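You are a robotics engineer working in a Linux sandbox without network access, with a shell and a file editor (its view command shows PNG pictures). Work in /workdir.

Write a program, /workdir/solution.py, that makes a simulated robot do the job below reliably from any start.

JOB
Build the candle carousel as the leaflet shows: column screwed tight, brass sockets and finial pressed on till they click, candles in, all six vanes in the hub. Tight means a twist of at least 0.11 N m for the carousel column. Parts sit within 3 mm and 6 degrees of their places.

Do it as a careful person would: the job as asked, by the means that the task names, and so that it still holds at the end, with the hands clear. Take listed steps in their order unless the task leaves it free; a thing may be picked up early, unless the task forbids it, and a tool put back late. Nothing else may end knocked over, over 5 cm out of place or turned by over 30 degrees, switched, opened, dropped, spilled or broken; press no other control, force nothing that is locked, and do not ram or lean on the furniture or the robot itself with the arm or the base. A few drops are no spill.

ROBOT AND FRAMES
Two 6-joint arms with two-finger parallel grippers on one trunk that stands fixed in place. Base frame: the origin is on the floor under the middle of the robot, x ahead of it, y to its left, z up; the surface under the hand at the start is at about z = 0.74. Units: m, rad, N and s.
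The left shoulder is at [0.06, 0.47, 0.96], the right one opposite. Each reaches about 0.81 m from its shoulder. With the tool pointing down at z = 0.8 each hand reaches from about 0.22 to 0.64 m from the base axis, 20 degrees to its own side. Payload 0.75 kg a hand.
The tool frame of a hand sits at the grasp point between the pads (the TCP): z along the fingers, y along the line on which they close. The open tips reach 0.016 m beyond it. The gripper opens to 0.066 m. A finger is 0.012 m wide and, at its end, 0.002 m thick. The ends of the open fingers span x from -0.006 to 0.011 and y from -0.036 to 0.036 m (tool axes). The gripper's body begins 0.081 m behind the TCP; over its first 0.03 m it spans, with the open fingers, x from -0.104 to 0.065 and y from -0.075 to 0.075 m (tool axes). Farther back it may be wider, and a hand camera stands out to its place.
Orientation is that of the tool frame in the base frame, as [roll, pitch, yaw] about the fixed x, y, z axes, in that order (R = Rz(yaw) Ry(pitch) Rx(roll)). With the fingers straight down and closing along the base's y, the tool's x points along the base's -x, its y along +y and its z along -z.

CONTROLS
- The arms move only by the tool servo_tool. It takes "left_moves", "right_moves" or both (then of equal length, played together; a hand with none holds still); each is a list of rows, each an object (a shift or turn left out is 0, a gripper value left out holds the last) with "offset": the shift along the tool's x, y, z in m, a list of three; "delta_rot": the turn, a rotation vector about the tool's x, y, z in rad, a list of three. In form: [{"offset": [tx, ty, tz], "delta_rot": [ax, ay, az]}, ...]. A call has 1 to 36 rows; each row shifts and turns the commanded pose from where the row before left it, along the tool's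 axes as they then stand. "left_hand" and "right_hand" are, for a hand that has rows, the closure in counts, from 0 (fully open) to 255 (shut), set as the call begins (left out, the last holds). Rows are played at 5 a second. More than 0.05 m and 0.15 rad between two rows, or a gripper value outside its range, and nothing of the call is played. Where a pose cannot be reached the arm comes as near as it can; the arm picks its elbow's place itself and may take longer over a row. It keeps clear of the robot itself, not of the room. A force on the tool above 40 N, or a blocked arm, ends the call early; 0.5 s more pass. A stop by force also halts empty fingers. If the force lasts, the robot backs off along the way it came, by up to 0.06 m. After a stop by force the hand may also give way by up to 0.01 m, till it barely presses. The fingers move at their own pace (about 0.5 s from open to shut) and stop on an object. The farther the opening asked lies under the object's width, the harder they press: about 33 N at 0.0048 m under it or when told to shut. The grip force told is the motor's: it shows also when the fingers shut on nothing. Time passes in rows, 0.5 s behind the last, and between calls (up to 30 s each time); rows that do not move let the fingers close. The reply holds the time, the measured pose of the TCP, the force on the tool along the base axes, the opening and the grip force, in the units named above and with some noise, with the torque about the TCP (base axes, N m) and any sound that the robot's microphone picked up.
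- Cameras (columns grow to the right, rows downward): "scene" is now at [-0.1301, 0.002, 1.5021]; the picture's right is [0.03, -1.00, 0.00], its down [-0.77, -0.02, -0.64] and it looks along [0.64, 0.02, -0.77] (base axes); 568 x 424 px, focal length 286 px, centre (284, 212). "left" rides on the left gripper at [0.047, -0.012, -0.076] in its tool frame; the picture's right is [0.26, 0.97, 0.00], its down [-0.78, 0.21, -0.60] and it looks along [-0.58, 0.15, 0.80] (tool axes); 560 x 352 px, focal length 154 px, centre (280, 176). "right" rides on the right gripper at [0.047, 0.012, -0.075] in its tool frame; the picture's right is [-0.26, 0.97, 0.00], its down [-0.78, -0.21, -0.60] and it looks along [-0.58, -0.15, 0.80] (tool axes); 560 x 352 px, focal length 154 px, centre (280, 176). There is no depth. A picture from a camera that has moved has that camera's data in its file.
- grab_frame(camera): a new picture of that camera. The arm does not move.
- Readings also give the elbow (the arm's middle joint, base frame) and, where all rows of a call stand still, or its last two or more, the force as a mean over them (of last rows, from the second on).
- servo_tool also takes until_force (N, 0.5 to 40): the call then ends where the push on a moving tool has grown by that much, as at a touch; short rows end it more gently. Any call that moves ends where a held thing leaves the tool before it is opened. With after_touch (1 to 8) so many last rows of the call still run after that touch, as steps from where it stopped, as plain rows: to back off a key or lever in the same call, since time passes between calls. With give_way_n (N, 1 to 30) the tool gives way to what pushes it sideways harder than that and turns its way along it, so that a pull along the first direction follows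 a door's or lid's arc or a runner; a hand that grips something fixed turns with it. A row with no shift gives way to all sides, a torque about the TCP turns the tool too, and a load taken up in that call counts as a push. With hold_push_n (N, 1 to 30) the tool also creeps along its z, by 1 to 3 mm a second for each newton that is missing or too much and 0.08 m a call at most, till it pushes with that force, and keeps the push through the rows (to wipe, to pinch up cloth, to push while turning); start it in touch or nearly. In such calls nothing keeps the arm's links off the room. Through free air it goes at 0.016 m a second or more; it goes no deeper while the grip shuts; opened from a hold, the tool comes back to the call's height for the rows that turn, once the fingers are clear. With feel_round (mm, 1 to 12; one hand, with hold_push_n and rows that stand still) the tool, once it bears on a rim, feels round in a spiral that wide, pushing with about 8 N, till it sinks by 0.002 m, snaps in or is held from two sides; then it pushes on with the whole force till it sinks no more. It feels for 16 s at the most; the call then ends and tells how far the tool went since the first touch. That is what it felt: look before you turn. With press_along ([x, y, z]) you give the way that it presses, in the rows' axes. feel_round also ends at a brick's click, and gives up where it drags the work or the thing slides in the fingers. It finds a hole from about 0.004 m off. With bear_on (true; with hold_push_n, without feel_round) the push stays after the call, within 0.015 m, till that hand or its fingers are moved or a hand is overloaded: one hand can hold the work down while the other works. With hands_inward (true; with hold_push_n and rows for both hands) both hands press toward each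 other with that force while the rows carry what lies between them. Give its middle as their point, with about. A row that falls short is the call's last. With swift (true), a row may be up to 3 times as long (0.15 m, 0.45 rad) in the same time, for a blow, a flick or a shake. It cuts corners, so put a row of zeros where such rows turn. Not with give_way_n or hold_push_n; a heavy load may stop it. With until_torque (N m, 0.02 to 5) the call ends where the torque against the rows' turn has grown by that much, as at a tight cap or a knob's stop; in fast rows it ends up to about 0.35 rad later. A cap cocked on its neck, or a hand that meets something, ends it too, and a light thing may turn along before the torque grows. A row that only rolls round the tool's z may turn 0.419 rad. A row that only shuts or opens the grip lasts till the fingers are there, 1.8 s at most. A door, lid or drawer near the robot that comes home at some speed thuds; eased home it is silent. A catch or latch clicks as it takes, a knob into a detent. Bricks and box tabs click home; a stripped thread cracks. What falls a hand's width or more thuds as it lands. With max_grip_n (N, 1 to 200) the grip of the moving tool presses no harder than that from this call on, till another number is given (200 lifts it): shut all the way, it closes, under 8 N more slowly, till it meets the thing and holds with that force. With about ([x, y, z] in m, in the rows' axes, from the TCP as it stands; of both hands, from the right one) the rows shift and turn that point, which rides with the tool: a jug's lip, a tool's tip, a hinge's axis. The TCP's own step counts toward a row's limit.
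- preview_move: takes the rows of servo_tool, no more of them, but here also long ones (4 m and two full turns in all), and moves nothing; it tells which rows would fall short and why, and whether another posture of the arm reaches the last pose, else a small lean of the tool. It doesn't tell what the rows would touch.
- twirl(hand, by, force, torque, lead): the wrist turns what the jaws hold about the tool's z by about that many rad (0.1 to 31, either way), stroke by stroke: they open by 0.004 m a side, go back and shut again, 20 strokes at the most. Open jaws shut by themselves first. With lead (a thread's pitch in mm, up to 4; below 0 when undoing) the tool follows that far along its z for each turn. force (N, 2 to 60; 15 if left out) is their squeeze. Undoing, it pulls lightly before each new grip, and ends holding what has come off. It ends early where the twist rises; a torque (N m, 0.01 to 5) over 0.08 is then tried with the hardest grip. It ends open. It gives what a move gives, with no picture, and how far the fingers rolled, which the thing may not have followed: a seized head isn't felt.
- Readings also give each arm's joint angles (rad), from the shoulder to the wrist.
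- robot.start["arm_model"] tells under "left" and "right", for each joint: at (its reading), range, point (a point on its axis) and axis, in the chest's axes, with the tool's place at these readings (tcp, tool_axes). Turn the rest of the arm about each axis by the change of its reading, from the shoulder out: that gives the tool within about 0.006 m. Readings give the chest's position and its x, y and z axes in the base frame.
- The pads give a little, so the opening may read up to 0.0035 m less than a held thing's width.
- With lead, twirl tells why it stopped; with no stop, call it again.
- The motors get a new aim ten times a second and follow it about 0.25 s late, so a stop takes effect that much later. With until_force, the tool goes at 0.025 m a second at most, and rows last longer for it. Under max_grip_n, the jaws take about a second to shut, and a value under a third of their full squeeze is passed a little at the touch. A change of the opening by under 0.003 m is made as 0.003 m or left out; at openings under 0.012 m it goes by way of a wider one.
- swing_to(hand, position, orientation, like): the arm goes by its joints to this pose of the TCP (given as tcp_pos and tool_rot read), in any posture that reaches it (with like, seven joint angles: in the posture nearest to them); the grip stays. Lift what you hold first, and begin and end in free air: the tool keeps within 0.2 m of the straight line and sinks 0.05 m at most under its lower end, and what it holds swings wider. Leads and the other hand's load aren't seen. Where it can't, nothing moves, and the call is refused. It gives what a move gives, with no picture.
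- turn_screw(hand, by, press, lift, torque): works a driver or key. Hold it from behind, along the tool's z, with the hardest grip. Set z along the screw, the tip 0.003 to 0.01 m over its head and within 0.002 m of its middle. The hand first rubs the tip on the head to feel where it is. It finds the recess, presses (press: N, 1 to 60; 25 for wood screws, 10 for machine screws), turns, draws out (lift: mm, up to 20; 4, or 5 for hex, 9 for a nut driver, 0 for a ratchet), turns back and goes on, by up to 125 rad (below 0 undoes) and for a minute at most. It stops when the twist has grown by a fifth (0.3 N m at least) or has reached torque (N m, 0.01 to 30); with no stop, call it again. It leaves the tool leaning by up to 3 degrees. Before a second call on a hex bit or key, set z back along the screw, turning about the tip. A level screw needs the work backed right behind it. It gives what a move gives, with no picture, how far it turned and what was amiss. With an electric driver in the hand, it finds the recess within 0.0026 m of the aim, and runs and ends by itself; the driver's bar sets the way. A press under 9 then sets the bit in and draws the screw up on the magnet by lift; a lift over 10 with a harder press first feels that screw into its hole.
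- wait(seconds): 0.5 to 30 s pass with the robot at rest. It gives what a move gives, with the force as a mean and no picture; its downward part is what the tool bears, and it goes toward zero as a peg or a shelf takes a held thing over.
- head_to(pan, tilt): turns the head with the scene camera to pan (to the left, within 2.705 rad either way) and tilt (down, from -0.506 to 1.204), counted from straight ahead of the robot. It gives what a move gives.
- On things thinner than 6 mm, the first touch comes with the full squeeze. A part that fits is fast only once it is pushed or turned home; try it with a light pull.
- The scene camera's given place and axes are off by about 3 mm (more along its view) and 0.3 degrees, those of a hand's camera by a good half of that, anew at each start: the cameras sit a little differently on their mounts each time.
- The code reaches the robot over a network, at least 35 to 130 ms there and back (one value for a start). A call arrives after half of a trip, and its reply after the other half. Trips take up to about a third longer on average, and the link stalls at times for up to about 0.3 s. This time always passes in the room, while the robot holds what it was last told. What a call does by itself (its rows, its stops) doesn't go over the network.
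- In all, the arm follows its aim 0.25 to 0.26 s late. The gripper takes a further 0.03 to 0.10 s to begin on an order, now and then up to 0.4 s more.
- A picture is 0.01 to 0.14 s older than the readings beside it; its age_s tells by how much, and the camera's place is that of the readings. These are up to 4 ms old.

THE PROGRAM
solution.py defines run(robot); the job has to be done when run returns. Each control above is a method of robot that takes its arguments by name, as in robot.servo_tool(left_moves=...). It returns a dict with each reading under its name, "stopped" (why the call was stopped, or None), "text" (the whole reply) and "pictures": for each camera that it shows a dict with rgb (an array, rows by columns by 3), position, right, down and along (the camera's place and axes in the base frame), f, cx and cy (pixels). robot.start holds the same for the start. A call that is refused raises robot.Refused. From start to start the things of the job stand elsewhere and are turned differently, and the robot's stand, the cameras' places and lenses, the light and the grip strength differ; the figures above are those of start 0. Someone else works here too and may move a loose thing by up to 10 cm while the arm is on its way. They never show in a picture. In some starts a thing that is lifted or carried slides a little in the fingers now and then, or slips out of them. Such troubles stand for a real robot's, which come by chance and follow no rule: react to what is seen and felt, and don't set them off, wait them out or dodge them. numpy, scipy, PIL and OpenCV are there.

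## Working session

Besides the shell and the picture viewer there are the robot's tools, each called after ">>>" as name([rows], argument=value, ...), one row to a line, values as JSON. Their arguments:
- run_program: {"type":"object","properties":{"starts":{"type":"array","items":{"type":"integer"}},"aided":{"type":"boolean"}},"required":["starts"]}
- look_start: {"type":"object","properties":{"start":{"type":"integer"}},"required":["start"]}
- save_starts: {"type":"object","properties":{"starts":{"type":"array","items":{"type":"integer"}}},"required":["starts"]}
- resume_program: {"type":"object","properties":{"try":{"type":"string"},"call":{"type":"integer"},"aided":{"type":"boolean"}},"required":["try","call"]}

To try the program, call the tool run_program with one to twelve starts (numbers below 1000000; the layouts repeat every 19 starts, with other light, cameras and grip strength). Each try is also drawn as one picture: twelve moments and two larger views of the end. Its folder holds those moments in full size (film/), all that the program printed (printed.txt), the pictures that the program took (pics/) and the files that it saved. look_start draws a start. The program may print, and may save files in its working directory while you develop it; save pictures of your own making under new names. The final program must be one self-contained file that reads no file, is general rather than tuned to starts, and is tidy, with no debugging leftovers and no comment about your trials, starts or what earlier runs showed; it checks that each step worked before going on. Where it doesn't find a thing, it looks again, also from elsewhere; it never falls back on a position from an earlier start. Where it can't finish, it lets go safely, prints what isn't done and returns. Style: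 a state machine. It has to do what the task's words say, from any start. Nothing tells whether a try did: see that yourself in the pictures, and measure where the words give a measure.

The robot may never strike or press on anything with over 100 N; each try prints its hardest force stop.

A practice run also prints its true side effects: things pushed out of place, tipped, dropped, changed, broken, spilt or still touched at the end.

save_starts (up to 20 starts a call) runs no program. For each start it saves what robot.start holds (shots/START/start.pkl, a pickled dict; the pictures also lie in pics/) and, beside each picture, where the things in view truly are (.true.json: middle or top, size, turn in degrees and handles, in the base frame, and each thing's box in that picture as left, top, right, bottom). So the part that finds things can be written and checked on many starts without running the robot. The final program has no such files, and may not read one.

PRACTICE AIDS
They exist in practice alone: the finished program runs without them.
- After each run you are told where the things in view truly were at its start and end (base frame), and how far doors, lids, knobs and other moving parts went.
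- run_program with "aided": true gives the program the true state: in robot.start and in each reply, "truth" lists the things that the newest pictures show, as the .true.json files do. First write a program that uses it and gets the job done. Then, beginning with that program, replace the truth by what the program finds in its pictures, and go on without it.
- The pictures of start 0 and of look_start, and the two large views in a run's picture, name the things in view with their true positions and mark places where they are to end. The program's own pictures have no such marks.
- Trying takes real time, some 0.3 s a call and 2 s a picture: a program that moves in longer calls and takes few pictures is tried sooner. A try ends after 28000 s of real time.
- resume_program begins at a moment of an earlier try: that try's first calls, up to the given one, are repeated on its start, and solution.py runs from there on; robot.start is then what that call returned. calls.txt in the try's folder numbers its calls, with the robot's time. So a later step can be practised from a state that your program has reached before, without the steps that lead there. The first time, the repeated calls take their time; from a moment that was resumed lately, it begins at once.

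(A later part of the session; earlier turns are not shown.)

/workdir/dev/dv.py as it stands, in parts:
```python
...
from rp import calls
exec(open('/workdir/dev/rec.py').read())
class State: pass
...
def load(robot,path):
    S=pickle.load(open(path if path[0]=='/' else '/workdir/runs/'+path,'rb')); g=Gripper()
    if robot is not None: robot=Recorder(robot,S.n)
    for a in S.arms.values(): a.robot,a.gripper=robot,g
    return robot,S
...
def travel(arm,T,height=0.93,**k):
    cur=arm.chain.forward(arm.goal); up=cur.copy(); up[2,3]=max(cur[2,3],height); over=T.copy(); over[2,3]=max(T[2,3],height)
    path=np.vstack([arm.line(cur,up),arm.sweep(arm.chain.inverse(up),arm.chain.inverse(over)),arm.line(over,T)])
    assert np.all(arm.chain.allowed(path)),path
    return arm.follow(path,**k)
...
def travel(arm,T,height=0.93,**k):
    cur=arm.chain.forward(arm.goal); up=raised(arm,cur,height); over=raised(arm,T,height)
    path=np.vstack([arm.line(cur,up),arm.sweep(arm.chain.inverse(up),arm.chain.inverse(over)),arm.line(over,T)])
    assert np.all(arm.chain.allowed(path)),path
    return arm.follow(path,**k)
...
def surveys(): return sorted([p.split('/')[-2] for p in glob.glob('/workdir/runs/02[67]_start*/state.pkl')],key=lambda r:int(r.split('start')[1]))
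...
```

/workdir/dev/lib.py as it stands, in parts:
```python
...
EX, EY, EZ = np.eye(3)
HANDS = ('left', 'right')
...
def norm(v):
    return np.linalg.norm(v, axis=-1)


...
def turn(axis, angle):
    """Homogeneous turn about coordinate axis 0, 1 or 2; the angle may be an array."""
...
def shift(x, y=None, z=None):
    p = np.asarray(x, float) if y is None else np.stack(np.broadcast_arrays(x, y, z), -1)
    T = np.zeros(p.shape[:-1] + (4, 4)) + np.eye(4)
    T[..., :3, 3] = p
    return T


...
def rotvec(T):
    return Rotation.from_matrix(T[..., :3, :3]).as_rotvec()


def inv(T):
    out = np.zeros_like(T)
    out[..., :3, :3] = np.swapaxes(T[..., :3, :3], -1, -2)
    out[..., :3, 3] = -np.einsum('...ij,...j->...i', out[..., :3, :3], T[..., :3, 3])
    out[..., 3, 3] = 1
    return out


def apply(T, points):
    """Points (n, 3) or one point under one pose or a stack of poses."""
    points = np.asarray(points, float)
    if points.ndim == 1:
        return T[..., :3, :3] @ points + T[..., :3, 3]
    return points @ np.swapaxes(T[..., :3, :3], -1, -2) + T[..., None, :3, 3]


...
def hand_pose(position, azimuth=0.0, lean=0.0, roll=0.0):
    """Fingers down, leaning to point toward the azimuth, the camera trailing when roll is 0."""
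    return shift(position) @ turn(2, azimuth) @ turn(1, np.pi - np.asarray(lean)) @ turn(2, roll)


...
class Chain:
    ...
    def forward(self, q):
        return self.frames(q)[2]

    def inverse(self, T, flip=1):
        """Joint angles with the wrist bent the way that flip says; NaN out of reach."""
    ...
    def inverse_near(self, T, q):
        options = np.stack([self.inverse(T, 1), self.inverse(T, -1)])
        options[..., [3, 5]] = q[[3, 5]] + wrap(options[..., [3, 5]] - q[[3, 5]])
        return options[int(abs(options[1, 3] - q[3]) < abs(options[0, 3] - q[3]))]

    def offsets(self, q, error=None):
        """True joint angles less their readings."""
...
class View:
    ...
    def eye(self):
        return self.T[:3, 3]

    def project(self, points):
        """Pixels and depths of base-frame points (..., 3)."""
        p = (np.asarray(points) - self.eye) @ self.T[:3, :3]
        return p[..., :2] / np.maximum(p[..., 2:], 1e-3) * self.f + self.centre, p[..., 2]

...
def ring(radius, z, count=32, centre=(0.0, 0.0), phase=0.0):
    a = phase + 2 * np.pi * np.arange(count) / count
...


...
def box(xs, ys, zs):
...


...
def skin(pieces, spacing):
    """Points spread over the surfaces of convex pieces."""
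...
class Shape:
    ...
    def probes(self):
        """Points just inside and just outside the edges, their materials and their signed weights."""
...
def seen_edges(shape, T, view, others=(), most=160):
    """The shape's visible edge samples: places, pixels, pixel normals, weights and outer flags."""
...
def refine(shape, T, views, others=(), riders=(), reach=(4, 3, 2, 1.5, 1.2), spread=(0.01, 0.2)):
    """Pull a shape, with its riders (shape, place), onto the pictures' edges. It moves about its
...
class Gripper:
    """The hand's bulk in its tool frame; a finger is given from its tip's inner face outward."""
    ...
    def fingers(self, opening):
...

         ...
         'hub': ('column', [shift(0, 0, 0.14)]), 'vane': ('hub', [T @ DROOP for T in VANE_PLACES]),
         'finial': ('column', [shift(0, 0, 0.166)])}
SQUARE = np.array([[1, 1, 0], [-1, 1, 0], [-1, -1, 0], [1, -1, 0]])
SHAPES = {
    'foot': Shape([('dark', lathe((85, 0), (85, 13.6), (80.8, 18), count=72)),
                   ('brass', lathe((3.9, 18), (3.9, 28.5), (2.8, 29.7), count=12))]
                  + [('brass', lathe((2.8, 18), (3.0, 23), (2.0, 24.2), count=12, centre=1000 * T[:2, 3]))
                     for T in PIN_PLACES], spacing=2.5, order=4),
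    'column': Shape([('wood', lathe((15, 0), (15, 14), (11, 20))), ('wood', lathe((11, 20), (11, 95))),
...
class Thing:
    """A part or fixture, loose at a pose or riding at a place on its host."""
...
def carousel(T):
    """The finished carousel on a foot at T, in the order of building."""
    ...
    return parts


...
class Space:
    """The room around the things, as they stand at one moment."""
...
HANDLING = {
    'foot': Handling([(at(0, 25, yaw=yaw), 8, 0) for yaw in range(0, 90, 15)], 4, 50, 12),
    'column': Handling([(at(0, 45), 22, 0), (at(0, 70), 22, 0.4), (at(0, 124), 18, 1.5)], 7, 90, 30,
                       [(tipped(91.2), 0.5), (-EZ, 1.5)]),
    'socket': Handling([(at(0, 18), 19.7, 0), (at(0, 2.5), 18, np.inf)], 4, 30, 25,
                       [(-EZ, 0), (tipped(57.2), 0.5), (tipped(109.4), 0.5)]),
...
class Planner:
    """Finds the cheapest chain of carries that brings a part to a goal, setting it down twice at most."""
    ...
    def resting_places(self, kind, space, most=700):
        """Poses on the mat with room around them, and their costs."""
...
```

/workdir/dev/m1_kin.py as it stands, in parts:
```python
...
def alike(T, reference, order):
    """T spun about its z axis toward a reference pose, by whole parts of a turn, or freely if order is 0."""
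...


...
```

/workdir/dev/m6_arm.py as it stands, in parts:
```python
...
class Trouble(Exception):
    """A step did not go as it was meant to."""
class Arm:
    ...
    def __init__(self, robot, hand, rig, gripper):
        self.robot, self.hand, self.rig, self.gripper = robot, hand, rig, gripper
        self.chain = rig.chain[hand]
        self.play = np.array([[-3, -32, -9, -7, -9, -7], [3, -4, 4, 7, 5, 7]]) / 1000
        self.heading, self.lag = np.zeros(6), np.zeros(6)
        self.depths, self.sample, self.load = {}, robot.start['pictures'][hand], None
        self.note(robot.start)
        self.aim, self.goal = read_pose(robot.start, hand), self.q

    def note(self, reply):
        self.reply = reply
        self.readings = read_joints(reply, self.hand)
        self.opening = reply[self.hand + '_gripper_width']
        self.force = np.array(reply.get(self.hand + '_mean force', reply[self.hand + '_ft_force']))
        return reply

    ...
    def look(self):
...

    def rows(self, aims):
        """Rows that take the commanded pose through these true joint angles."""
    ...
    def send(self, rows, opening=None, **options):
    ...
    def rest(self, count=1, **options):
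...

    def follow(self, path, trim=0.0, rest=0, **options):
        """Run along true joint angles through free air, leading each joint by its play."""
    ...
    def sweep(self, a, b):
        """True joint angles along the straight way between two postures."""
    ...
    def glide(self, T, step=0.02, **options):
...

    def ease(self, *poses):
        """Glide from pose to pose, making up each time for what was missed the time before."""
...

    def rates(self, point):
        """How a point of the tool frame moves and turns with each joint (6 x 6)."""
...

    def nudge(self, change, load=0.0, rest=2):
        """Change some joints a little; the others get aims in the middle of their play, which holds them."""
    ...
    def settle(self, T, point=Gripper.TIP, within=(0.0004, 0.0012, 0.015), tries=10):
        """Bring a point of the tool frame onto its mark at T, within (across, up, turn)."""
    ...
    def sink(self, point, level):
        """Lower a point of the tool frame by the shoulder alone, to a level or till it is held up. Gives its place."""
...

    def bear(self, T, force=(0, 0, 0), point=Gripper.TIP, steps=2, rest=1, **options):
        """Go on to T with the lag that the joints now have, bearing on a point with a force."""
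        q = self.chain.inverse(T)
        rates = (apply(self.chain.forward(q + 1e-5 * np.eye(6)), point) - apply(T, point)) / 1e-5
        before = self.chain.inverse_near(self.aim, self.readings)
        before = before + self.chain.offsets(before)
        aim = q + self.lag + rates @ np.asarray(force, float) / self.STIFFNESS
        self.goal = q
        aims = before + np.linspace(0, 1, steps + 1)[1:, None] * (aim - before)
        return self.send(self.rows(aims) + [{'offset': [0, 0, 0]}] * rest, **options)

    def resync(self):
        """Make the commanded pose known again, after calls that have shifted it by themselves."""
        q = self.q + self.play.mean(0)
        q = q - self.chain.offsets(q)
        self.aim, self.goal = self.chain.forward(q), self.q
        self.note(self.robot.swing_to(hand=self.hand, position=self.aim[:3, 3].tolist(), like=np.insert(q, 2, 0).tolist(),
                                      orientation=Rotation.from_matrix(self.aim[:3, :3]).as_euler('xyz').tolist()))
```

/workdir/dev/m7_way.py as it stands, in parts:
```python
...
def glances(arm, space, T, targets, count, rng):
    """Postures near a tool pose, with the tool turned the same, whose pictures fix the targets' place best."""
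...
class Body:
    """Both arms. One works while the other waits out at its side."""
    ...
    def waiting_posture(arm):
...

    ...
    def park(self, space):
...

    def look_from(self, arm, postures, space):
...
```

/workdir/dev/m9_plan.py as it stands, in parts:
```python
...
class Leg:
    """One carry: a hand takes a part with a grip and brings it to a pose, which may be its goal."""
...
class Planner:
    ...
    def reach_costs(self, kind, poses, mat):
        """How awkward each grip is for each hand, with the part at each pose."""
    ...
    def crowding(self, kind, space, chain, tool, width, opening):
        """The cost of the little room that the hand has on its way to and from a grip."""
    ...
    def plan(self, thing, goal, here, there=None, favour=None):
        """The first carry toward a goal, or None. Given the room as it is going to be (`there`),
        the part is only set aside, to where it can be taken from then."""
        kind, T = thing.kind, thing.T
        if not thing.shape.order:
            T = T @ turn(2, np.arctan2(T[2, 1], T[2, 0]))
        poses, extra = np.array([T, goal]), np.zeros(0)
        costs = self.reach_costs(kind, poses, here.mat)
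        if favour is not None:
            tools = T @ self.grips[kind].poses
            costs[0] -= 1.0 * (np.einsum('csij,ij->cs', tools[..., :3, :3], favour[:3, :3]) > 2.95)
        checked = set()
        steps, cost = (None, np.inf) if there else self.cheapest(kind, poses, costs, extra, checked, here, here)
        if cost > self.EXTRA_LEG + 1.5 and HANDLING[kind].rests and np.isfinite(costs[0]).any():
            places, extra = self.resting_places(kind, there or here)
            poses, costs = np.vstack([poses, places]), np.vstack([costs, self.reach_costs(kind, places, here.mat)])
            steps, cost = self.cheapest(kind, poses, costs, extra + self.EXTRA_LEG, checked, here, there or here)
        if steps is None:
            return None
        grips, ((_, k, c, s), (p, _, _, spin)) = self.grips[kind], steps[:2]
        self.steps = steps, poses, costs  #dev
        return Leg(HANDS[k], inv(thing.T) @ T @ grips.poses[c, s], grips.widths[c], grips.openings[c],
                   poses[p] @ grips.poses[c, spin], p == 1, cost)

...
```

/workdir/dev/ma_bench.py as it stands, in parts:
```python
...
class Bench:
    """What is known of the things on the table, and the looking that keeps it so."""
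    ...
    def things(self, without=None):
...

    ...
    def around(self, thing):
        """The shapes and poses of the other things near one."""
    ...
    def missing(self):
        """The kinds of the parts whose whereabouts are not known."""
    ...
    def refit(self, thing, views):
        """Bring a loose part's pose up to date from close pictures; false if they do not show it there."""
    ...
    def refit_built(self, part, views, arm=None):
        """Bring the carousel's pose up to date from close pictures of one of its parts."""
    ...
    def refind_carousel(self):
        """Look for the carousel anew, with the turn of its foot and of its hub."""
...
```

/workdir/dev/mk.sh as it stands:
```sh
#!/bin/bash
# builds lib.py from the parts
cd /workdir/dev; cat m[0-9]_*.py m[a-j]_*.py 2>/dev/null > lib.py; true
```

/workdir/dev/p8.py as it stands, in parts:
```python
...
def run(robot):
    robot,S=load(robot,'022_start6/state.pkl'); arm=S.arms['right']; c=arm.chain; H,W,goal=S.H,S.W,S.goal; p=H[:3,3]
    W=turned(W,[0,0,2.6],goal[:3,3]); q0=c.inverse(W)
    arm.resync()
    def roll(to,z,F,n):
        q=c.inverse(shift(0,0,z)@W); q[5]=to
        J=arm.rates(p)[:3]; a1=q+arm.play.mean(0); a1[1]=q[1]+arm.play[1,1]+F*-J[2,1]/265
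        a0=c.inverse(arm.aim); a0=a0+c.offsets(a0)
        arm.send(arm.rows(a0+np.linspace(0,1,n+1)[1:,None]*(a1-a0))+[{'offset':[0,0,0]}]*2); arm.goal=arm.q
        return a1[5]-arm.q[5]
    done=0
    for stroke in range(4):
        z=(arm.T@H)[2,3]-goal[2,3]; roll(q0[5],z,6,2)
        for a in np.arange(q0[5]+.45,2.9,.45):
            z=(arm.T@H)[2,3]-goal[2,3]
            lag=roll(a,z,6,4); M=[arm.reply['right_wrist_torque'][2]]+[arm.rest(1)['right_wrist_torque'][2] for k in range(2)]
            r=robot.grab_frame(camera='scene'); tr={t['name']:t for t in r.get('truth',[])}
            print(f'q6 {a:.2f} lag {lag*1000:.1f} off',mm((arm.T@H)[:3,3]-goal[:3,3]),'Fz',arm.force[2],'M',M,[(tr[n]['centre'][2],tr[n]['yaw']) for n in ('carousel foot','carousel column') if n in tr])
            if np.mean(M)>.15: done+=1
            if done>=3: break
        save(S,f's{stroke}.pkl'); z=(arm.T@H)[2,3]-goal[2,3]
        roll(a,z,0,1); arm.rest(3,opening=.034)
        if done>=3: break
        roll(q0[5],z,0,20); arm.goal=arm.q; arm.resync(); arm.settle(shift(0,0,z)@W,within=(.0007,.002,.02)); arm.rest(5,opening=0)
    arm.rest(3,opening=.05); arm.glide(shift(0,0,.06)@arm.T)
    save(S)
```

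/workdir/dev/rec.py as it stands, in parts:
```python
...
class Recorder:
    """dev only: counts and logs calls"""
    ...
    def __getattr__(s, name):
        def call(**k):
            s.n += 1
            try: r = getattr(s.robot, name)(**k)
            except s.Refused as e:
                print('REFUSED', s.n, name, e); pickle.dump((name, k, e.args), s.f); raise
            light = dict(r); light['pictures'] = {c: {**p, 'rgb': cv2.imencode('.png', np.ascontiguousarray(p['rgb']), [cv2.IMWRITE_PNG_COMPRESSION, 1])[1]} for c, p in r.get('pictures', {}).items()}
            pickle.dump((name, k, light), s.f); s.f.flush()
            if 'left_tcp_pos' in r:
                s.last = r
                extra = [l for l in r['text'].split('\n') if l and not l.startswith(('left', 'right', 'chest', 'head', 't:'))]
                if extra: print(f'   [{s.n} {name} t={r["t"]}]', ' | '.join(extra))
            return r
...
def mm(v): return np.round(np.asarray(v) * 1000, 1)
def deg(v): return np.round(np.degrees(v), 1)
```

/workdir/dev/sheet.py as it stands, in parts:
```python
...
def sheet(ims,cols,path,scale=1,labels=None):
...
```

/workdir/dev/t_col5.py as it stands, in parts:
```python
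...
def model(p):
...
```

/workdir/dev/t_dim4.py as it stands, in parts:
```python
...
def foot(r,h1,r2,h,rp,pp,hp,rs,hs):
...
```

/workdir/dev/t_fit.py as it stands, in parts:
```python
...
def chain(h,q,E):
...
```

```bash
cd /workdir/dev; cat > mb_job.py <<'EOF'

# ---------------------------------------------------------------- building

class Fitting:
    """How a part goes home (mm): its leading point's height in its own frame, how far above its
    seat it first meets its host and comes to rest, and from how far off it still finds its way."""

    def __init__(self, lead, touch, rest, capture, clicks=False):
        self.lead, self.touch, self.rest, self.capture = lead / 1000 * EZ, touch / 1000, rest / 1000, capture / 1000
        self.clicks = clicks


FITTING = {'column': Fitting(0, 11.5, 5, 1.3), 'socket': Fitting(0, 6.2, 0, 1.3, clicks=True),
           'candle': Fitting(0, 14.6, 0, 1.1), 'hub': Fitting(0, 40.3, 0, 1.8),
           'vane': Fitting(-13, 13, 0, 1.1), 'finial': Fitting(0, 14.3, 0, 1.2, clicks=True)}


class Hunch:
    """Where a hole may lie about its mark, given the places where it was not."""

    STEP = 0.00025

    def __init__(self, capture, vague):
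        self.capture, self.grid = capture, (np.moveaxis(np.indices((65, 65)), 0, -1) - 32) * self.STEP
        apart = np.sum((self.grid @ np.linalg.inv(0.0007 ** 2 * np.eye(2) + np.outer(vague, vague))) * self.grid, -1)
        self.odds = (1 + apart / 3) ** -2.5

    def best(self):
        chance = ndimage.gaussian_filter(self.odds, 0.6 * self.capture / self.STEP)
        return self.grid.reshape(-1, 2)[chance.argmax()]

    def rule_out(self, place):
        self.odds *= 1 - 0.9 / (1 + (norm(self.grid - place) / self.capture) ** 6)


class Builder:
    """The state machine. Each state is a method that gives the next state."""

    def __init__(self, robot):
        self.rng = np.random.default_rng(0)
        self.body = Body(robot, self.rng)
        self.bench, self.planner = Bench(self.body, self.rng), Planner(self.body.rig, self.body.gripper, self.rng)
        self.model, self.sited, self.tight = None, False, False
        self.part = self.slot = self.leg = self.arm = None
        self.ghost, self.cleared, self.last_seen = [], [], None
        self.attempts = collections.Counter()

    def run(self, state=None):
        state = state or self.survey
        while state:
            checkpoint(self, state)  #dev
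            self.attempts[state.__name__] += 1
            if self.attempts[state.__name__] > 12:
                state = self.finish
            try:
                state = state()
            except (Trouble, self.body.robot.Refused) as trouble:
                print(f'{state.__name__}: {trouble}')
                state = None if state == self.finish else self.recover
        undone = [part.kind for part in self.bench.parts if part not in self.bench.built]
        undone += [] if self.tight else ['tightening the column']
        print('Not done: ' + ', '.join(undone) if undone else 'The carousel is built.')

    def progress(self):
        self.attempts.clear()
        return self.choose

    # ---- deciding

    def survey(self):
        for arm in self.body.arms.values():
            arm.resync()
            arm.follow(arm.sweep(arm.goal, self.body.waiting_posture(arm)), opening=0.03)
        self.bench.survey()
        return self.choose

    def seek(self):
        """Look for missing parts: first where one was last seen, then all over the table."""
        if self.last_seen is not None and self.attempts['seek'] < 3:
            self.bench.seek(self.last_seen, 0.06 + 0.05 * self.attempts['seek'], 5)
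        else:
            self.bench.seek(self.bench.mat.T[:3, 3], 1.0, 12)
        return self.finish if self.bench.missing() and self.attempts['seek'] > 4 else self.choose

    def choose_site(self):
        """Pick a place on the mat for the foot where one arm reaches all round the carousel."""
        bench = self.bench
        places = apply(bench.mat.T, box(np.linspace(-0.085, 0.075, 17), np.arange(-0.21, 0.021, 0.01), (0,)))
        loose = np.array([thing.middle for thing in bench.loose])
        points = [apply(thing.T, thing.shape.skin[::5])[:, :2] for thing in bench.loose]
        crowd = sum(np.clip((0.135 - cKDTree(p).query(places[:, :2])[0]) / 0.035, 0, 1) for p in points)
        options = []
        for arm in self.body.arms.values():
            away = (places - arm.chain.shoulder)[:, :2]
            far = np.clip((norm((loose - arm.chain.shoulder)[:, :2]) - 0.58) / 0.08, 0, 1).sum()
            cost = (np.maximum(norm(away) - 0.49, 0) / 0.03) ** 2 + crowd + 0.7 * far + 3 * norm(places - bench.foot.T[:3, 3])
            options += zip(cost, shift(places) @ turn(2, np.arctan2(away[:, 1], away[:, 0])))
        space = Space(self.body.gripper, bench.mat, bench.fixtures)
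        for _, T in sorted(options, key=lambda option: option[0]):
            if self.planner.plan(bench.foot, T, space):
                log('site', mm(apply(inv(bench.mat.T), T[:3, 3])), [round(norm((T[:3, 3] - a.chain.shoulder)[:2]), 3) for a in self.body.arms.values()])  #dev
                self.model = carousel(T)
                return self.choose
        raise Trouble('the foot is out of reach')

    def plan(self, favour=None):
        here = self.bench.space(self.part)
        there = Space(self.body.gripper, self.bench.mat, self.bench.things(self.part) + self.ghost) if self.ghost else None
        self.leg = self.planner.plan(self.part, self.slot.T, here, there, favour)
        if self.leg:
            self.arm = self.body.arms[self.leg.hand]
        log('plan', self.part.kind, 'aside' if self.ghost else '', describe(self))  #dev
        return self.leg is not None

    def in_the_way(self, part):
        """Sets up the moving of a part if the carousel would cover it or keep the hand from it."""
        self.part, self.slot = part, next(slot for slot in self.model if slot.kind == part.kind)
        self.ghost = self.model[:self.model.index(self.slot)]
        distance = norm((apply(part.T, part.shape.skin) - self.model[0].T[:3, 3])[:, :2]).min()
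        if distance < 0.1 or distance > 0.2:
            return distance < 0.1
        with_it, without = (self.planner.plan(part, self.slot.T, Space(self.body.gripper, self.bench.mat, self.bench.fixtures + ghost))
                            for ghost in (self.ghost, []))
        return without is not None and (with_it is None or with_it.cost > without.cost + 3)

    def clear_site(self):
        """Set aside what is in the way, then bring the foot to its site."""
        for part in self.bench.loose:
            if part not in self.cleared:
                if not self.in_the_way(part):
                    self.cleared.append(part)
                elif self.plan():
                    return self.approach
        self.part, self.slot, self.ghost = self.bench.foot, self.model[0], []
        return self.approach if self.plan() else self.choose_site

    def choose(self):
        """Decide what comes next in the leaflet's order."""
        bench = self.bench
        slots = [part for part in bench.parts if part not in bench.built]
        if bench.missing():
            return self.seek
        if not self.sited:
            return self.clear_site if self.model else self.choose_site
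        if not self.tight and bench.parts[1] in bench.built:
            return self.screw
        if not slots:
            return self.inspect
        near = min((arm.chain.shoulder for arm in self.body.arms.values()), key=lambda p: norm(p - bench.foot.middle))
        self.slot = max((slot for slot in slots if slot.kind == slots[0].kind), key=lambda slot: norm(slot.middle - near))
        self.ghost, last = [], self.part
        for self.part in sorted((part for part in bench.loose if part.kind == self.slot.kind),
                                key=lambda part: (part is not last) * norm(part.middle - bench.foot.middle)):
            if self.plan():
                return self.approach
        raise Trouble(f'no way to take a {self.slot.kind}')

    # ---- taking

    def approach(self):
        """Look at the part from close by, and plan its grip anew on what is seen."""
        bench, arm, part, before = self.bench, self.arm, self.part, self.part.T @ self.leg.grip
        space = bench.space()
        marks = apply(before, Gripper.TIP + box(*[(-0.012, 0.012)] * 2, (-0.005,)))
        self.views = self.body.look_from(arm, glances(arm, space, before @ shift(0, 0, -0.03), marks, 3, self.rng), space)
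        if not self.views:
            raise Trouble('no room to look at it')
        if not bench.refit(part, self.views):
            return self.lose(part.middle)
        if not self.plan(before):
            return self.choose
        move = inv(before) @ part.T @ self.leg.grip
        alike_ = self.arm is arm and norm(move[:3, 3]) < 0.025 and norm(rotvec(move)) < 0.7
        return self.grasp if alike_ or self.attempts['approach'] % 3 == 0 else self.approach

    def lose(self, place):
        """The part is not where it was thought to be."""
        self.last_seen = place
        if self.part is self.bench.foot:
            self.bench.refind_carousel()
        elif self.part in self.bench.loose:
            self.bench.loose.remove(self.part)
        return self.choose

    def grasp(self):
        bench, arm, part, leg = self.bench, self.arm, self.part, self.leg
        tool = part.T @ leg.grip
        self.body.travel(arm, arm.chain.inverse(tool @ shift(0, 0, -Planner.BACK)), bench.space(), opening=leg.opening)
        arm.ease(tool @ shift(0, 0, -0.02), tool @ shift(0, 0, -0.008))
        view = arm.look()
        fit = refine(part.shape, part.T, self.views + [view], bench.around(part), reach=(2, 1.5, 1.2), spread=(0.002, 0.015))
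        own = refine(part.shape, fit.T, [view], bench.around(part), reach=(1.5,), spread=(1e-4, 0.002))
        log('close', round(fit.score, 2), round(own.score, 2), change(part.T, fit.T, part.shape))  #dev
        note('close', [view], [(part.shape, fit.T)])  #dev
        if own.score < 0.3 and own.seen > 15:
            arm.glide(tool @ shift(0, 0, -Planner.BACK))
            return self.approach
        T = fit.T
        miss = arm.settle(T @ leg.grip, within=(0.001, 0.001, 0.025), tries=6)
        planned, held = inv(leg.grip), inv(arm.T) @ T
        arm.rest(6, opening=0, max_grip_n=HANDLING[part.kind].squeeze)
        log('shut', mm(miss[:3]), 'width', mm(arm.opening), mm(leg.width))  #dev
        if not -0.004 < arm.opening - leg.width < 0.0015:
            raise Trouble(f'the fingers did not close on the {part.kind} as meant')
        x, _, z = apply(held @ leg.grip, Gripper.TIP)
        arm.load = part.shape, shift(x, 0, z) @ turn(1, rotvec(held @ leg.grip)[1]) @ shift(-Gripper.TIP) @ planned
        (bench.built if part is bench.foot else bench.loose).remove(part)
        arm.glide(shift(0, 0, HANDLING[part.kind].rise) @ T @ leg.grip, 0.008, rest=2)
        self.check_grip(arm.look())
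        return self.mount if leg.final and part is not bench.foot else self.set_down

    def check_grip(self, view):
        """Follow any sliding of the held part between the fingers."""
        arm, (shape, held) = self.arm, self.arm.load
        if arm.opening < self.leg.width - 0.005:
            raise Trouble(f'the {self.part.kind} has left the fingers')
        lens = copy.copy(view)
        lens.T, lens.hiders = arm.seat, []
        fit = refine(shape, held, [lens], reach=(4, 3, 2, 1.5, 1.2), spread=(0.001, 0.0001, 0.001, 0.003, 0.02, 0.003))
        log('held', round(fit.score, 2), round(fit.seen), change(held, fit.T, shape), 'w', mm(arm.opening))  #dev
        note('held', [lens], [(shape, fit.T), (shape, held)])  #dev
        if fit.score > 0.35:
            arm.load = shape, fit.T

    # ---- putting

    def let_go(self):
        arm = self.arm
        arm.nudge(np.zeros(6), rest=1)
        T = arm.T @ arm.load[1]
        arm.rest(4, opening=self.leg.opening, max_grip_n=200)
        arm.load = None
        return T

    def back_off(self):
        self.arm.glide(self.arm.T @ shift(0, 0, -Planner.BACK), 0.01)

    def set_down(self):
        """Put the held part on the mat: where it was planned, else wherever there is room."""
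        bench, arm, part, leg = self.bench, self.arm, self.part, self.leg
        space = bench.space()
        target = None if leg.target is None else self.planner.target(part.kind, arm, leg, space, leg.target[None])
        if target is None and part is not bench.foot:
            target = self.planner.target(part.kind, arm, leg, space, *self.planner.resting_places(part.kind, space))
        if target is None:
            target = part.T
        self.body.travel(arm, arm.chain.inverse(shift(0, 0, HANDLING[part.kind].rise) @ target @ inv(arm.load[1])), space, rest=2)
        self.check_grip(arm.look())
        tool = target @ inv(arm.load[1])
        arm.ease(shift(0, 0, 0.011) @ tool, shift(0, 0, 0.004) @ tool)
        arm.settle(shift(0, 0, 0.003) @ tool, within=(0.004, 0.002, 0.025), tries=4)
        end = arm.sink(Gripper.TIP, apply(tool, Gripper.TIP)[2] - 0.0005)
        log('down', mm(end - apply(tool, Gripper.TIP)))  #dev
        part.place = shift(*(self.let_go()[:2, 3] - target[:2, 3]), 0) @ target
        (bench.built if part is bench.foot else bench.loose).insert(0, part)
        self.back_off()
        if part is bench.foot:
            self.sited = leg.target is not None
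            return self.progress()
        return self.progress() if self.ghost else self.choose

    def mount(self):
        """Find the held part's place by sight, then feel for it."""
        bench, arm, slot, fitting = self.bench, self.arm, self.slot, FITTING[self.slot.kind]
        space, rise = bench.space(), shift(0, 0, HANDLING[slot.kind].rise)
        spins = slot.shape.order or 48
        goal = self.planner.target(slot.kind, arm, self.leg, space, slot.T @ turn(2, 2 * np.pi * np.arange(spins) / spins))
        if goal is None or self.attempts['mount'] % 4 == 0:
            self.leg.target = None
            return self.set_down
        marks = apply(goal, fitting.lead + fitting.touch * EZ + ring(0.009, 0, 6))
        views = self.body.look_from(arm, glances(arm, space, rise @ goal @ inv(arm.load[1]), marks, 3, self.rng), space)
        if not views:
            raise Trouble('no room to look at its place')
        self.check_grip(views[-1])
        if not bench.refit_built(slot.host, views, arm):
            bench.refind_carousel()
            return self.mount
        goal = alike(slot.T, goal, slot.shape.order)
        tool, point = goal @ inv(arm.load[1]), apply(arm.load[1], fitting.lead)
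        mark = apply(tool, point)
        self.body.travel(arm, arm.chain.inverse(rise @ tool), space)
        hunch = Hunch(fitting.capture, np.cross(tool[:3, 1], EZ)[:2] * (0.0005 + 0.012 * norm(point - Gripper.TIP)))
        arm.ease(shift(0, 0, fitting.touch + 0.006) @ tool)
        for _ in range(5):
            aim = np.r_[hunch.best(), fitting.touch]
            way = arm.rates(point)[:3, 1]
            arm.heard = ''
            arm.settle(shift(aim + 0.0025 * way / way[2]) @ tool, point)
            reached = arm.sink(point, mark[2] + fitting.touch - 0.0045) - mark
            log('peck', mm(aim[:2]), mm(reached), 'tool', mm(reached * [1, 1, 0] @ tool[:3, :3]))  #dev
            if self.drive_home(shift(*reached[:2], 0) @ tool, point, reached[2]):
                bench.built.append(slot)
                slot.place = alike(slot.place, inv(slot.host.T) @ self.let_go(), slot.shape.order and slot.kind != 'hub')
                self.back_off()
                return self.check
            hunch.rule_out(reached[:2])
            arm.glide(shift(*reached[:2], fitting.touch + 0.004) @ tool, 0.006, rest=1)
        arm.glide(rise @ tool, 0.01)
        return self.mount

    def drive_home(self, tool, point, height):
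        """Take a part that has come down this far on to its seat, if it has found its way."""
        arm, fitting = self.arm, FITTING[self.slot.kind]
        seat = apply(tool, point)[2]
        if fitting.touch > 0.008:
            if height > fitting.touch - 0.003:
                return False
            while height > fitting.rest + 0.007:
                level = max(height - 0.008, fitting.rest + 0.004)
                arm.settle(shift(0, 0, level) @ tool, point, (0.001, 0.002, 0.03), tries=2)
                height = apply(arm.T, point)[2] - seat
                log('slide', mm(level), mm(apply(arm.T, point) - apply(tool, point)), arm.force)  #dev
                if height > level + 0.005:
                    break
            height = arm.sink(point, seat + fitting.rest - 0.001)[2] - seat
            log('sunk', mm(height), arm.force)  #dev
        if not fitting.clicks:
            return height < fitting.rest + 0.003
        for force in (5, 11, 17, 22, 27, 32):
            if arm.heard:
                break
            arm.bear(shift(0, 0, min(height, 0.004)) @ tool, -force * EZ, point, rest=2)
            log('press', force, mm(apply(arm.T, point) - apply(tool, point)), arm.force, arm.heard)  #dev
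        return bool(arm.heard)

    def check(self):
        """See that the part stays in its place with the fingers off."""
        bench, arm, slot = self.bench, self.arm, self.slot
        space = bench.space()
        views = self.body.look_from(arm, glances(arm, space, arm.T, apply(slot.T, slot.shape.probes[0][::6]), 2, self.rng), space)
        expected = shift(0, 0, FITTING[slot.kind].rest) @ slot.T
        fit = refine(slot.shape, expected, views, bench.around(slot), reach=(5, 4, 3, 2, 1.5, 1.2), spread=(0.004, 0.08))
        log('check', slot.kind, round(fit.score, 2), round(fit.seen), change(expected, fit.T, slot.shape))  #dev
        note('check', views, [(slot.shape, fit.T)])  #dev
        if slot.kind == 'hub':
            slot.place = alike(slot.place, inv(slot.host.T) @ fit.T, 0)
        if fit.score > 0.3 and norm(fit.T[:3, 3] - expected[:3, 3]) < 0.004:
            return self.progress()
        bench.built.remove(slot)
        if fit.score > 0.45:
            bench.loose.append(Thing(slot.kind, fit.T))
        self.last_seen = slot.middle
        return self.choose

    # ---- screwing

    def screw(self):
        """Turn the column down from above, stroke by stroke, till the twist has risen and stays up."""
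        bench, column = self.bench, self.bench.parts[1]
        arm = self.arm = min(self.body.arms.values(), key=lambda arm: norm(arm.chain.shoulder - column.middle))
        space, side = bench.space(), arm.chain.side

        def grip(height, roll):
            q = arm.chain.inverse(column.T @ hand_pose(height * EZ))
            return arm.chain.forward(np.r_[q[:5], side * roll])

        above = grip(0.21, -2.6)
        views = self.body.look_from(arm, glances(arm, space, above, apply(column.T, ring(0.012, 0.12, 6)), 3, self.rng), space)
        fit = refine(column.shape, shift(0, 0, 0.003) @ column.T, views, bench.around(column), reach=(6, 4, 3, 2, 1.5, 1.2),
                     spread=(0.004, 0.004, 0.004, 0.02, 0.02, 0.1))
        log('column', round(fit.score, 2), change(column.T, fit.T, column.shape))  #dev
        note('column', views, [(column.shape, fit.T)])  #dev
        if fit.score < 0.35:
            bench.refind_carousel()
            return self.screw
        bench.foot.place = shift(*(fit.T[:2, 3] - column.T[:2, 3]), 0) @ bench.foot.T
        self.body.travel(arm, arm.chain.inverse(above), space, opening=0.04)
        height, twists = 0.134 + fit.T[2, 3] - column.T[2, 3], []
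        arm.ease(grip(height + 0.03, -2.6), grip(height + 0.003, -2.6))
        for stroke in range(9):
            arm.settle(grip(height, -2.6), np.zeros(3), (0.0007, 0.002, 0.02))
            arm.rest(5, opening=0, max_grip_n=200)
            if not 0.013 < arm.opening < 0.029:
                raise Trouble('the fingers did not close on the column')
            for roll in np.linspace(-2.6, 2.8, 13):
                height = arm.T[2, 3] - column.T[2, 3]
                arm.roll(grip(height, roll), 6)
                twists.append(np.mean([arm.reply[arm.hand + '_wrist_torque'][2]]
                                      + [arm.rest()[arm.hand + '_wrist_torque'][2] for _ in range(1)]))
                rise = min(twists[-3:]) - np.percentile(twists, 35)
                if len(twists) > 8 and rise > 0.09:
                    break
            log('stroke', stroke, mm(height), mm(arm.T[:2, 3] - column.T[:2, 3]), np.round(twists[-13:], 2))  #dev
            arm.nudge(np.zeros(6), rest=1)
            arm.rest(3, opening=0.036)
            if len(twists) > 8 and rise > 0.09:
                log('rise', np.mean(twists[-3:]) - np.percentile(twists, 35))  #dev
                self.tight = True
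                break
            height = max(0.134, height)
            arm.follow(arm.sweep(arm.goal, arm.chain.inverse(grip(height + 0.002, -2.6))))
            arm.resync()
        arm.glide(shift(0, 0, 0.07) @ arm.T, 0.015)
        return self.progress() if self.tight else self.choose

    # ---- ending

    def inspect(self):
        return self.finish

    def recover(self):
        """After a mishap: get clear, and carry on with the part if it is still held."""
        arm = self.body.busy
        if arm is None:
            return self.choose
        arm.resync()
        if arm.load and arm.opening > self.leg.width - 0.005:
            arm.glide(shift(0, 0, 0.6 * HANDLING[self.part.kind].rise) @ arm.T, 0.01)
            return self.mount if self.leg.final and self.part is not self.bench.foot else self.set_down
        if arm.load:
            self.last_seen, arm.load = apply(arm.T, Gripper.TIP), None
            if self.part is self.bench.foot:
                self.bench.built.insert(0, self.part)
                self.bench.refind_carousel()
        arm.rest(3, opening=min(arm.opening + 0.014, Gripper.WIDEST), max_grip_n=200)
        arm.glide(arm.T @ shift(0, 0, -0.03), 0.01)
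        return self.choose

    def finish(self):
        self.body.park(self.bench.space())


def run(robot):
    Builder(robot).run()
EOF
python3 - <<'EOF'
s=open('/workdir/dev/m6_arm.py').read()
s=s.replace("        self.reply = reply\n","        self.reply = reply\n        self.heard += ''.join(word for word in ('snap', 'click') if word in reply.get('text', ''))\n",1)
s=s.replace("        self.heading, self.lag = np.zeros(6), np.zeros(6)\n","        self.heading, self.lag, self.heard = np.zeros(6), np.zeros(6), ''\n")
s=s.replace('''    def resync(self):''','''    def roll(self, T, force):
        """Turn the wrist on to a pose while bearing down with a force."""
        q = self.chain.inverse(T)
        aim = q + self.play.mean(0)
        aim[1] = q[1] + self.play[1, 1] - force * self.rates(np.zeros(3))[2, 1] / self.STIFFNESS[1]
        self.steer(aim, 4, 2)
        self.goal = self.q

    def resync(self):''')
a=s.index("        before = self.chain.inverse_near(self.aim, self.readings)"); b=s.index("    def roll(self")
s=s[:a]+'''        self.steer(q + self.lag + rates @ np.asarray(force, float) / self.STIFFNESS, steps, rest)
        self.goal = q

'''+s[b:]
s=s.replace("point=Gripper.TIP, steps=2, rest=1, **options):","point=Gripper.TIP, steps=2, rest=1):")
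s=s.replace('''    def bear(self, T''','''    def steer(self, aim, steps, rest):
        """Take the joints' aims evenly from where they are to new ones."""
        before = self.chain.inverse_near(self.aim, self.readings)
        before = before + self.chain.offsets(before)
        self.send(self.rows(np.linspace(before, aim, steps + 1)[1:]) + [{'offset': [0, 0, 0]}] * rest)

    def bear(self, T''')
open('/workdir/dev/m6_arm.py','w').write(s)
EOF
cat > hooks.py <<'EOF'
"""dev hooks, injected into lib"""
import pickle, time, os, sys, io
import numpy as np, cv2
import lib
from lib import *
from sheet import sheet
exec(open('/workdir/dev/rec.py').read().replace("if extra: print(","if extra: log("))
class G: robot=None; f=None; t0=time.time(); quiet=False; stop=None; pics=True; echo=False
def log(*a):
    if G.f is None: G.f=open('log.txt','a')
    line=f"{getattr(G.robot,'n',0)} "+' '.join(str(x) for x in a).replace('np.float64','').replace('  ',' ').replace('[ ','[')
    G.f.write(line+'\n'); G.f.flush()
    if G.echo: print(line)
def change(A,B,shape):
    if not shape.order: B=alike(B,A,0)
    return f"d{mm(B[:3,3]-A[:3,3])} r{deg(rotvec(B@inv(A)))}"
def draw(view,items,scale=3,centre=None,size=60):
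    c=view.project(apply(items[0][1],items[0][0].middle) if centre is None else centre)[0]
    M=np.array([[scale,0,scale*(size-c[0])],[0,scale,scale*(size-c[1])]],float)
    im=cv2.warpAffine(view.rgb,M,(int(2*size*scale),)*2,flags=cv2.INTER_CUBIC)
    for k,(sh,T) in list(enumerate(items))[::-1]:
        X,px,*_=seen_edges(sh,T,view,[],most=200)
        for p in px@M[:,:2].T+M[:,2]: cv2.circle(im,tuple(np.rint(p*16).astype(int)),8,[(0,255,255),(255,0,255),(0,255,0),(80,80,255)][k%4],-1,cv2.LINE_AA,4)
    return im
def note(tag,views,items):
    if not G.pics or not views: return
    os.makedirs('n',exist_ok=True); ims=[]
    for v in views[:4]:
        sh,T=items[0]; c=apply(T,sh.middle); size=float(np.clip(1.25*sh.radius*v.f/max(norm(c-v.eye),.03),40,170)); ims.append(draw(v,items,150/size,c,size))
    sheet(ims,4 if len(ims)>3 else len(ims),f"n/{G.robot.n:04d}_{tag}.jpg")
def describe(B):
    if not B.leg: return 'NONE'
    steps,poses,costs=B.planner.steps; g=B.planner.grips[B.part.kind]; o=[]
    for p,k,c,s in steps:
        W=poses[p]@g.poses[c,s]
        o.append(f"{'LR'[k]}{deg(np.arccos(-W[2,2])):.0f}"+('' if p==1 else f"@{mm(apply(inv(B.bench.mat.T),poses[p][:3,3])[:2]).round().astype(int)}t{deg(np.arccos(poses[p][2,2])):.0f}")+f"({costs[p,k,c,s]:.1f})")
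    return f"{B.leg.cost:.1f} w{mm(B.leg.width)} "+' '.join(o)
class Pk(pickle.Pickler):
    def persistent_id(s,o):
        if isinstance(o,Shape): return ('shape',[k for k,v in SHAPES.items() if v is o][0])
        if o is G.robot and o is not None: return ('robot',)
        if isinstance(o,Gripper): return ('gripper',)
        if isinstance(o,Planner): return ('planner',)
def dump(B,state,path):
    keep=[(a.depths,) for a in B.body.arms.values()]
    for a in B.body.arms.values(): a.depths={}
    for v in getattr(B,'views',[]): v.cache={}
    with open(path,'wb') as f: Pk(f).dump((B,state,G.robot.n))
    for a,k in zip(B.body.arms.values(),keep): a.depths=k[0]
def restore(path,robot):
    g=Gripper()
    class Un(pickle.Unpickler):
        def persistent_load(s,i): return SHAPES[i[1]] if i[0]=='shape' else {'robot':robot,'gripper':g,'planner':None}[i[0]]
    B,state,n=Un(open(path,'rb')).load(); B.planner=Planner(B.body.rig,g,B.rng)
    if robot is not None: robot.n=n
    G.robot=robot
    return B,state
def checkpoint(B,state):
    name=state.__name__; log('==',name,B.part.kind if B.part else '',f'{time.time()-G.t0:.0f}s')
    if name in('choose','mount','screw','inspect','recover') and G.pics: os.makedirs('s',exist_ok=True); dump(B,name,f's/{G.robot.n:04d}_{name}.pkl')
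    if G.stop and G.stop(B,name): raise Stop()
class Stop(Exception): pass
for k in ('log','note','change','describe','checkpoint','mm','deg'): setattr(lib,k,globals()[k])
def start(robot,path=None,stop=None):
    G.robot=robot=Recorder(robot,1 if path else 0); G.stop=stop
    try:
        if path: B,state=restore('/workdir/runs/'+path,robot); B.run(getattr(B,state))
        else: Builder(robot).run()
    except Stop: print('stopped at',robot.n)
    print('calls',robot.n,f'{time.time()-G.t0:.0f}s cpu {time.process_time():.0f}s')
EOF
cat > t_plan.py <<'EOF'
from dv import load,surveys
from hooks import *
class R: n=0; Refused=KeyError
G.robot=R; G.pics=False; G.f=open('/dev/null','w')
for run in (surveys()[int(sys.argv[1])::int(sys.argv[2])] if len(sys.argv[1])<3 else sys.argv[1:]):
    _,S=load(None,f'/workdir/dev/data/S_{run}.pkl'); B=Builder.__new__(Builder); B.rng=np.random.default_rng(0); B.body=Body.__new__(Body); b=B.body; b.arms=S.arms; b.rig=S.rig; b.gripper=Gripper(); b.busy=None
    B.bench=be=Bench(b,B.rng); B.planner=Planner(b.rig,b.gripper,B.rng); B.model=None; B.sited=False; B.tight=True; B.part=B.slot=B.leg=None; B.ghost=[]; B.cleared=[]; B.attempts=collections.Counter()
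    be.mat=mat=Thing('mat',S.mat); be.foot.place=S.foot; be.fixtures=[Thing('racks',np.eye(4),mat),Thing('other kit',np.eye(4),mat),Thing('trunk',np.eye(4)),Thing('leaflet',pickle.load(open(f'data/L_{run}.pkl','rb')))]
    be.loose=[Thing(k,T) for k,T,s in pickle.load(open(f'data/D_{run}.pkl','rb'))]
    st=B.choose; o=[]; t0=time.time(); G.echo=len(sys.argv[1])>2
    try:
      for n in range(150):
        if st==B.approach:
            leg,p=B.leg,B.part; c=B.planner.steps[2]; stp=B.planner.steps[0]; hard=max(c[s] for s in stp[:2])
            o.append(f"{p.kind[:2]}{'^' if B.ghost else '' if leg.final else '>'}{leg.hand[0].upper()}"+(f'{hard:.1f}' if hard>1.5 else ''))
            if leg.final and p is not be.foot: be.loose.remove(p); be.built.append(B.slot)
            else: p.place=leg.target; B.sited|=p is be.foot
            st=B.choose
        elif st==B.inspect: break
        else: st=st()
    except Trouble as e: o.append(f'TROUBLE {e}')
    T=B.model[0].T; print(run[4:],f'{time.time()-t0:.0f}s',mm(apply(inv(mat.T),T[:3,3])[:2]),round(min(norm((T[:3,3]-a.chain.shoulder)[:2]) for a in b.arms.values()),2),len(o),*o,flush=True)
EOF
./mk.sh; sed -i 's/shift(0, 0, 0.166)/shift(0, 0, 0.170)/' m5_parts.py; ./mk.sh; (timeout 500 python3 t_plan.py 0 2 > /tmp/d0.txt 2>&1 & timeout 500 python3 t_plan.py 1 2 > /tmp/d1.txt 2>&1; wait; cat /tmp/d0.txt /tmp/d1.txt | sed 's/  */ /g')
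```

```text
start0 16s [-75. 20.] 0.49 5 hu^L va^L fi^L foL TROUBLE no way to take a column
start2 19s [ -35. -170.] 0.5 4 hu^R so^R foR TROUBLE no way to take a column
start4 6s [-75. 20.] 0.49 3 so^L foL TROUBLE no way to take a column
start7 22s [ -85. -170.] 0.49 5 co^L fi^R so^R foL TROUBLE no way to take a column
start9 8s [ 25. -130.] 0.49 2 foR TROUBLE no way to take a column
start12 26s [ -45. -190.] 0.5 5 so^R so^R fi^R foR TROUBLE no way to take a column
start18 5s [-35. 20.] 0.51 2 foL TROUBLE no way to take a column
start1 6s [ -85. -160.] 0.41 2 foR TROUBLE no way to take a column
start3 9s [ -55. -170.] 0.5 3 so^R foR TROUBLE no way to take a column
start5 6s [ -85. -190.] 0.47 4 hu^R co^R foR TROUBLE no way to take a column
start8 4s [-55. 10.] 0.5 2 foL TROUBLE no way to take a column
start10 14s [ -85. -190.] 0.47 4 so^R fi^L foL TROUBLE no way to take a column
start13 21s [-45. 20.] 0.5 5 co^R so^L fi^L foL TROUBLE no way to take a column
```

```bash
cd /workdir/dev; cat >> t_plan.py <<'EOF'
if len(sys.argv[1])>2:
    P=B.planner; p=B.part; T=p.T@turn(2,np.arctan2(p.T[2,1],p.T[2,0])) if not p.shape.order else p.T; c=P.reach_costs(p.kind,np.array([T,B.slot.T]),mat.T); g=P.grips[p.kind]; sp=be.space(p)
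    print(p.kind,mm(apply(inv(mat.T),p.middle)),'finite',np.isfinite(c).sum((2,3)).tolist())
    for i,X in enumerate((T,B.slot.T)):
        for k in (0,1):
            o=[]
            for cl in range(len(g.poses)):
                best=min([c[i,k,cl,s]+P.crowding(p.kind,sp,P.chains[k],X@g.poses[cl,s],g.widths[cl],g.openings[cl]) for s in np.flatnonzero(np.isfinite(c[i,k,cl]))],default=np.nan)
                if best==best: o.append(f'{cl}:{best:.1f}')
            print(i,k,*o)
EOF
python3 t_plan.py 026_start9 2>&1 | cut -c1-400
```

```text
0 site [25. -130.  -0.] [(0.791), (0.493)]
0 plan foot 0.2 w8.0 R15@[55 0]t0(0.1) R15(0.1)
0 plan column NONE
start9 8s [  25. -130.] 0.49 2 foR TROUBLE no way to take a column
column [ 194.1 -337.6    3.4] finite [[0, 54], [0, 0]]
0 0
0 1 0:inf 1:inf 2:inf 3:inf 4:0.2 5:0.2 6:0.4 7:0.3 8:0.7 9:0.7 21:0.7 22:0.7 23:0.4 24:0.4 25:0.2 26:0.2 27:0.4 28:inf 29:0.6 30:0.5 46:inf 47:inf 48:2.9 49:1.1 50:0.8 51:0.5 52:0.4 53:0.3 54:0.3 55:inf 56:inf 57:inf 58:inf
1 0
1 1
```

```bash
cd /workdir/dev; python3 - <<'EOF'
s=open('m9_plan.py').read()
s=s.replace('''        return Leg(HANDS[k], inv(thing.T) @ T @ grips.poses[c, s], grips.widths[c], grips.openings[c],
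                   poses[p] @ grips.poses[c, spin], p == 1, cost)''','''        grip = inv(thing.T) @ T @ grips.poses[c, s]
        return Leg(HANDS[k], grip, grips.widths[c], grips.openings[c], poses[p] @ grips.poses[c, spin] @ inv(grip), p == 1, cost)''')
open('m9_plan.py','w').write(s)
EOF
./mk.sh; (timeout 550 python3 t_plan.py 0 2 > /tmp/d0.txt 2>&1 & timeout 550 python3 t_plan.py 1 2 > /tmp/d1.txt 2>&1; wait; cat /tmp/d0.txt /tmp/d1.txt | sed 's/  */ /g')
```

```text
/workdir/dev/hooks.py:36: RuntimeWarning: invalid value encountered in arccos
 o.append(f"{'LR'[k]}{deg(np.arccos(-W[2,2])):.0f}"+('' if p==1 else f"@{mm(apply(inv(B.bench.mat.T),poses[p][:3,3])[:2]).round().astype(int)}t{deg(np.arccos(poses[p][2,2])):.0f}")+f"({costs[p,k,c,s]:.1f})")
start0 31s [-75. 20.] 0.49 26 hu^L va^L fi^L foL coR so>R soL soL so>R soL soR ca>R caL caR ca>R caL caR huL vaL vaL vaL vaL vaL vaL fi>L fiL
start2 22s [ -35. -170.] 0.5 26 hu^R so^R foR co>R coL soR soR soR soR caR caR caR caR huR va>L vaR va>L vaR va>L vaR vaL va>L vaR va>L vaR fiR
start4 10s [-75. 20.] 0.49 21 so^L foL coL soL soL soL so>R soL caR ca>R caL ca>R caL caR hu>R huL vaL vaL vaL vaL TROUBLE no way to take a vane
start7 18s [ -85. -170.] 0.49 9 co^L fi^R so^R foL coL soR soR soR TROUBLE no way to take a socket
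start9 10s [ 25. -130.] 0.49 25 foR coR soR soR so>R soR soR caR caR caR caR huR va>L vaR va>L vaR va>L vaR va>L vaR va>L vaR va>L vaR TROUBLE no way to take a finial
start12 31s [ -45. -190.] 0.5 28 so^R so^R fi^R foR co>R coL soR soR so>R soR so>R soR caR caR caR caR huR va>L vaR va>L vaR va>L1.5 vaR1.9 va>L vaR va>L vaR TROUBLE no way to take a vane
start18 12s [-35. 20.] 0.51 22 foL coL soL so>R soL so>R soL soR caR caR ca>R caL caR huR vaL va>L1.5 vaL1.9 vaL vaL va>L1.6 vaL1.9 TROUBLE no way to take a vane
start1 9s [ -85. -160.] 0.41 23 foR coR soR soR soR so>R soR caR caR caR caR huR va>L vaR va>L vaR va>L vaR va>L vaR va>L vaR TROUBLE no way to take a vane
start3 8s [ -55. -170.] 0.5 25 so^R foR coR soR soR soR soR caR caR caR caR huR va>L vaR va>L vaR va>L vaR va>L vaR va>L vaR va>L vaR fiR1.5
start5 11s [ -85. -190.] 0.47 26 hu^R co^R foR coL soR soR so>L soR soR caR caR caR caR huR va>L vaR va>L vaR va>L vaR vaL va>L vaR va>L vaR fiL1.8
start8 10s [-55. 10.] 0.5 22 foL coR soL so>R soL so>R soL soR caR caL ca>R caL caR huL vaL vaL vaL vaL vaL vaL fi>R fiL
/workdir/dev/hooks.py:36: RuntimeWarning: invalid value encountered in arccos
 o.append(f"{'LR'[k]}{deg(np.arccos(-W[2,2])):.0f}"+('' if p==1 else f"@{mm(apply(inv(B.bench.mat.T),poses[p][:3,3])[:2]).round().astype(int)}t{deg(np.arccos(poses[p][2,2])):.0f}")+f"({costs[p,k,c,s]:.1f})")
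start10 15s [ -85. -190.] 0.47 24 so^R fi^R foL coR soR soR soR so>R soR caR caR caR caR huR va>L vaR va>L vaR vaL vaL1.7 vaL va>L vaR fiL
start13 36s [-45. 20.] 0.5 26 co^R so^L fi^L foL coL soL soL so>R soL so>R soL caR ca>R caL ca>R caL caR hu>R huL vaL vaL vaL vaL va>L1.6 vaL2.0 TROUBLE no way to take a vane
```

```bash
cd /workdir/dev; sed -i 's/deg(np.arccos(-W\[2,2\]))/deg(angle_between(W[:3,2],-EZ))/; s/deg(np.arccos(poses\[p\]\[2,2\]))/deg(angle_between(poses[p][:3,2],EZ))/' hooks.py
cat > sol.sh <<'EOF'
#!/bin/bash
# sol.sh [checkpoint|-] [max troubles] [stop expr]: installs a dev solution with a frozen copy of the library
cd /workdir/dev; ./mk.sh; python3 -c "import lib" || exit 1
P=None; [ -n "$1" ] && [ "$1" != "-" ] && P="'$1'"
cat > /workdir/solution.py <<EOT
import sys; sys.path.insert(0,'/workdir/dev')
from hooks import *
count=[0]
def stop(B,name):
    count[0]+=name in('recover','seek')
    return count[0]>${2:-3} or (${3:-False})
def run(robot): start(robot,$P,stop)
EOT
EOF
chmod +x sol.sh; ./sol.sh - 2
```

```text
(no output)
```

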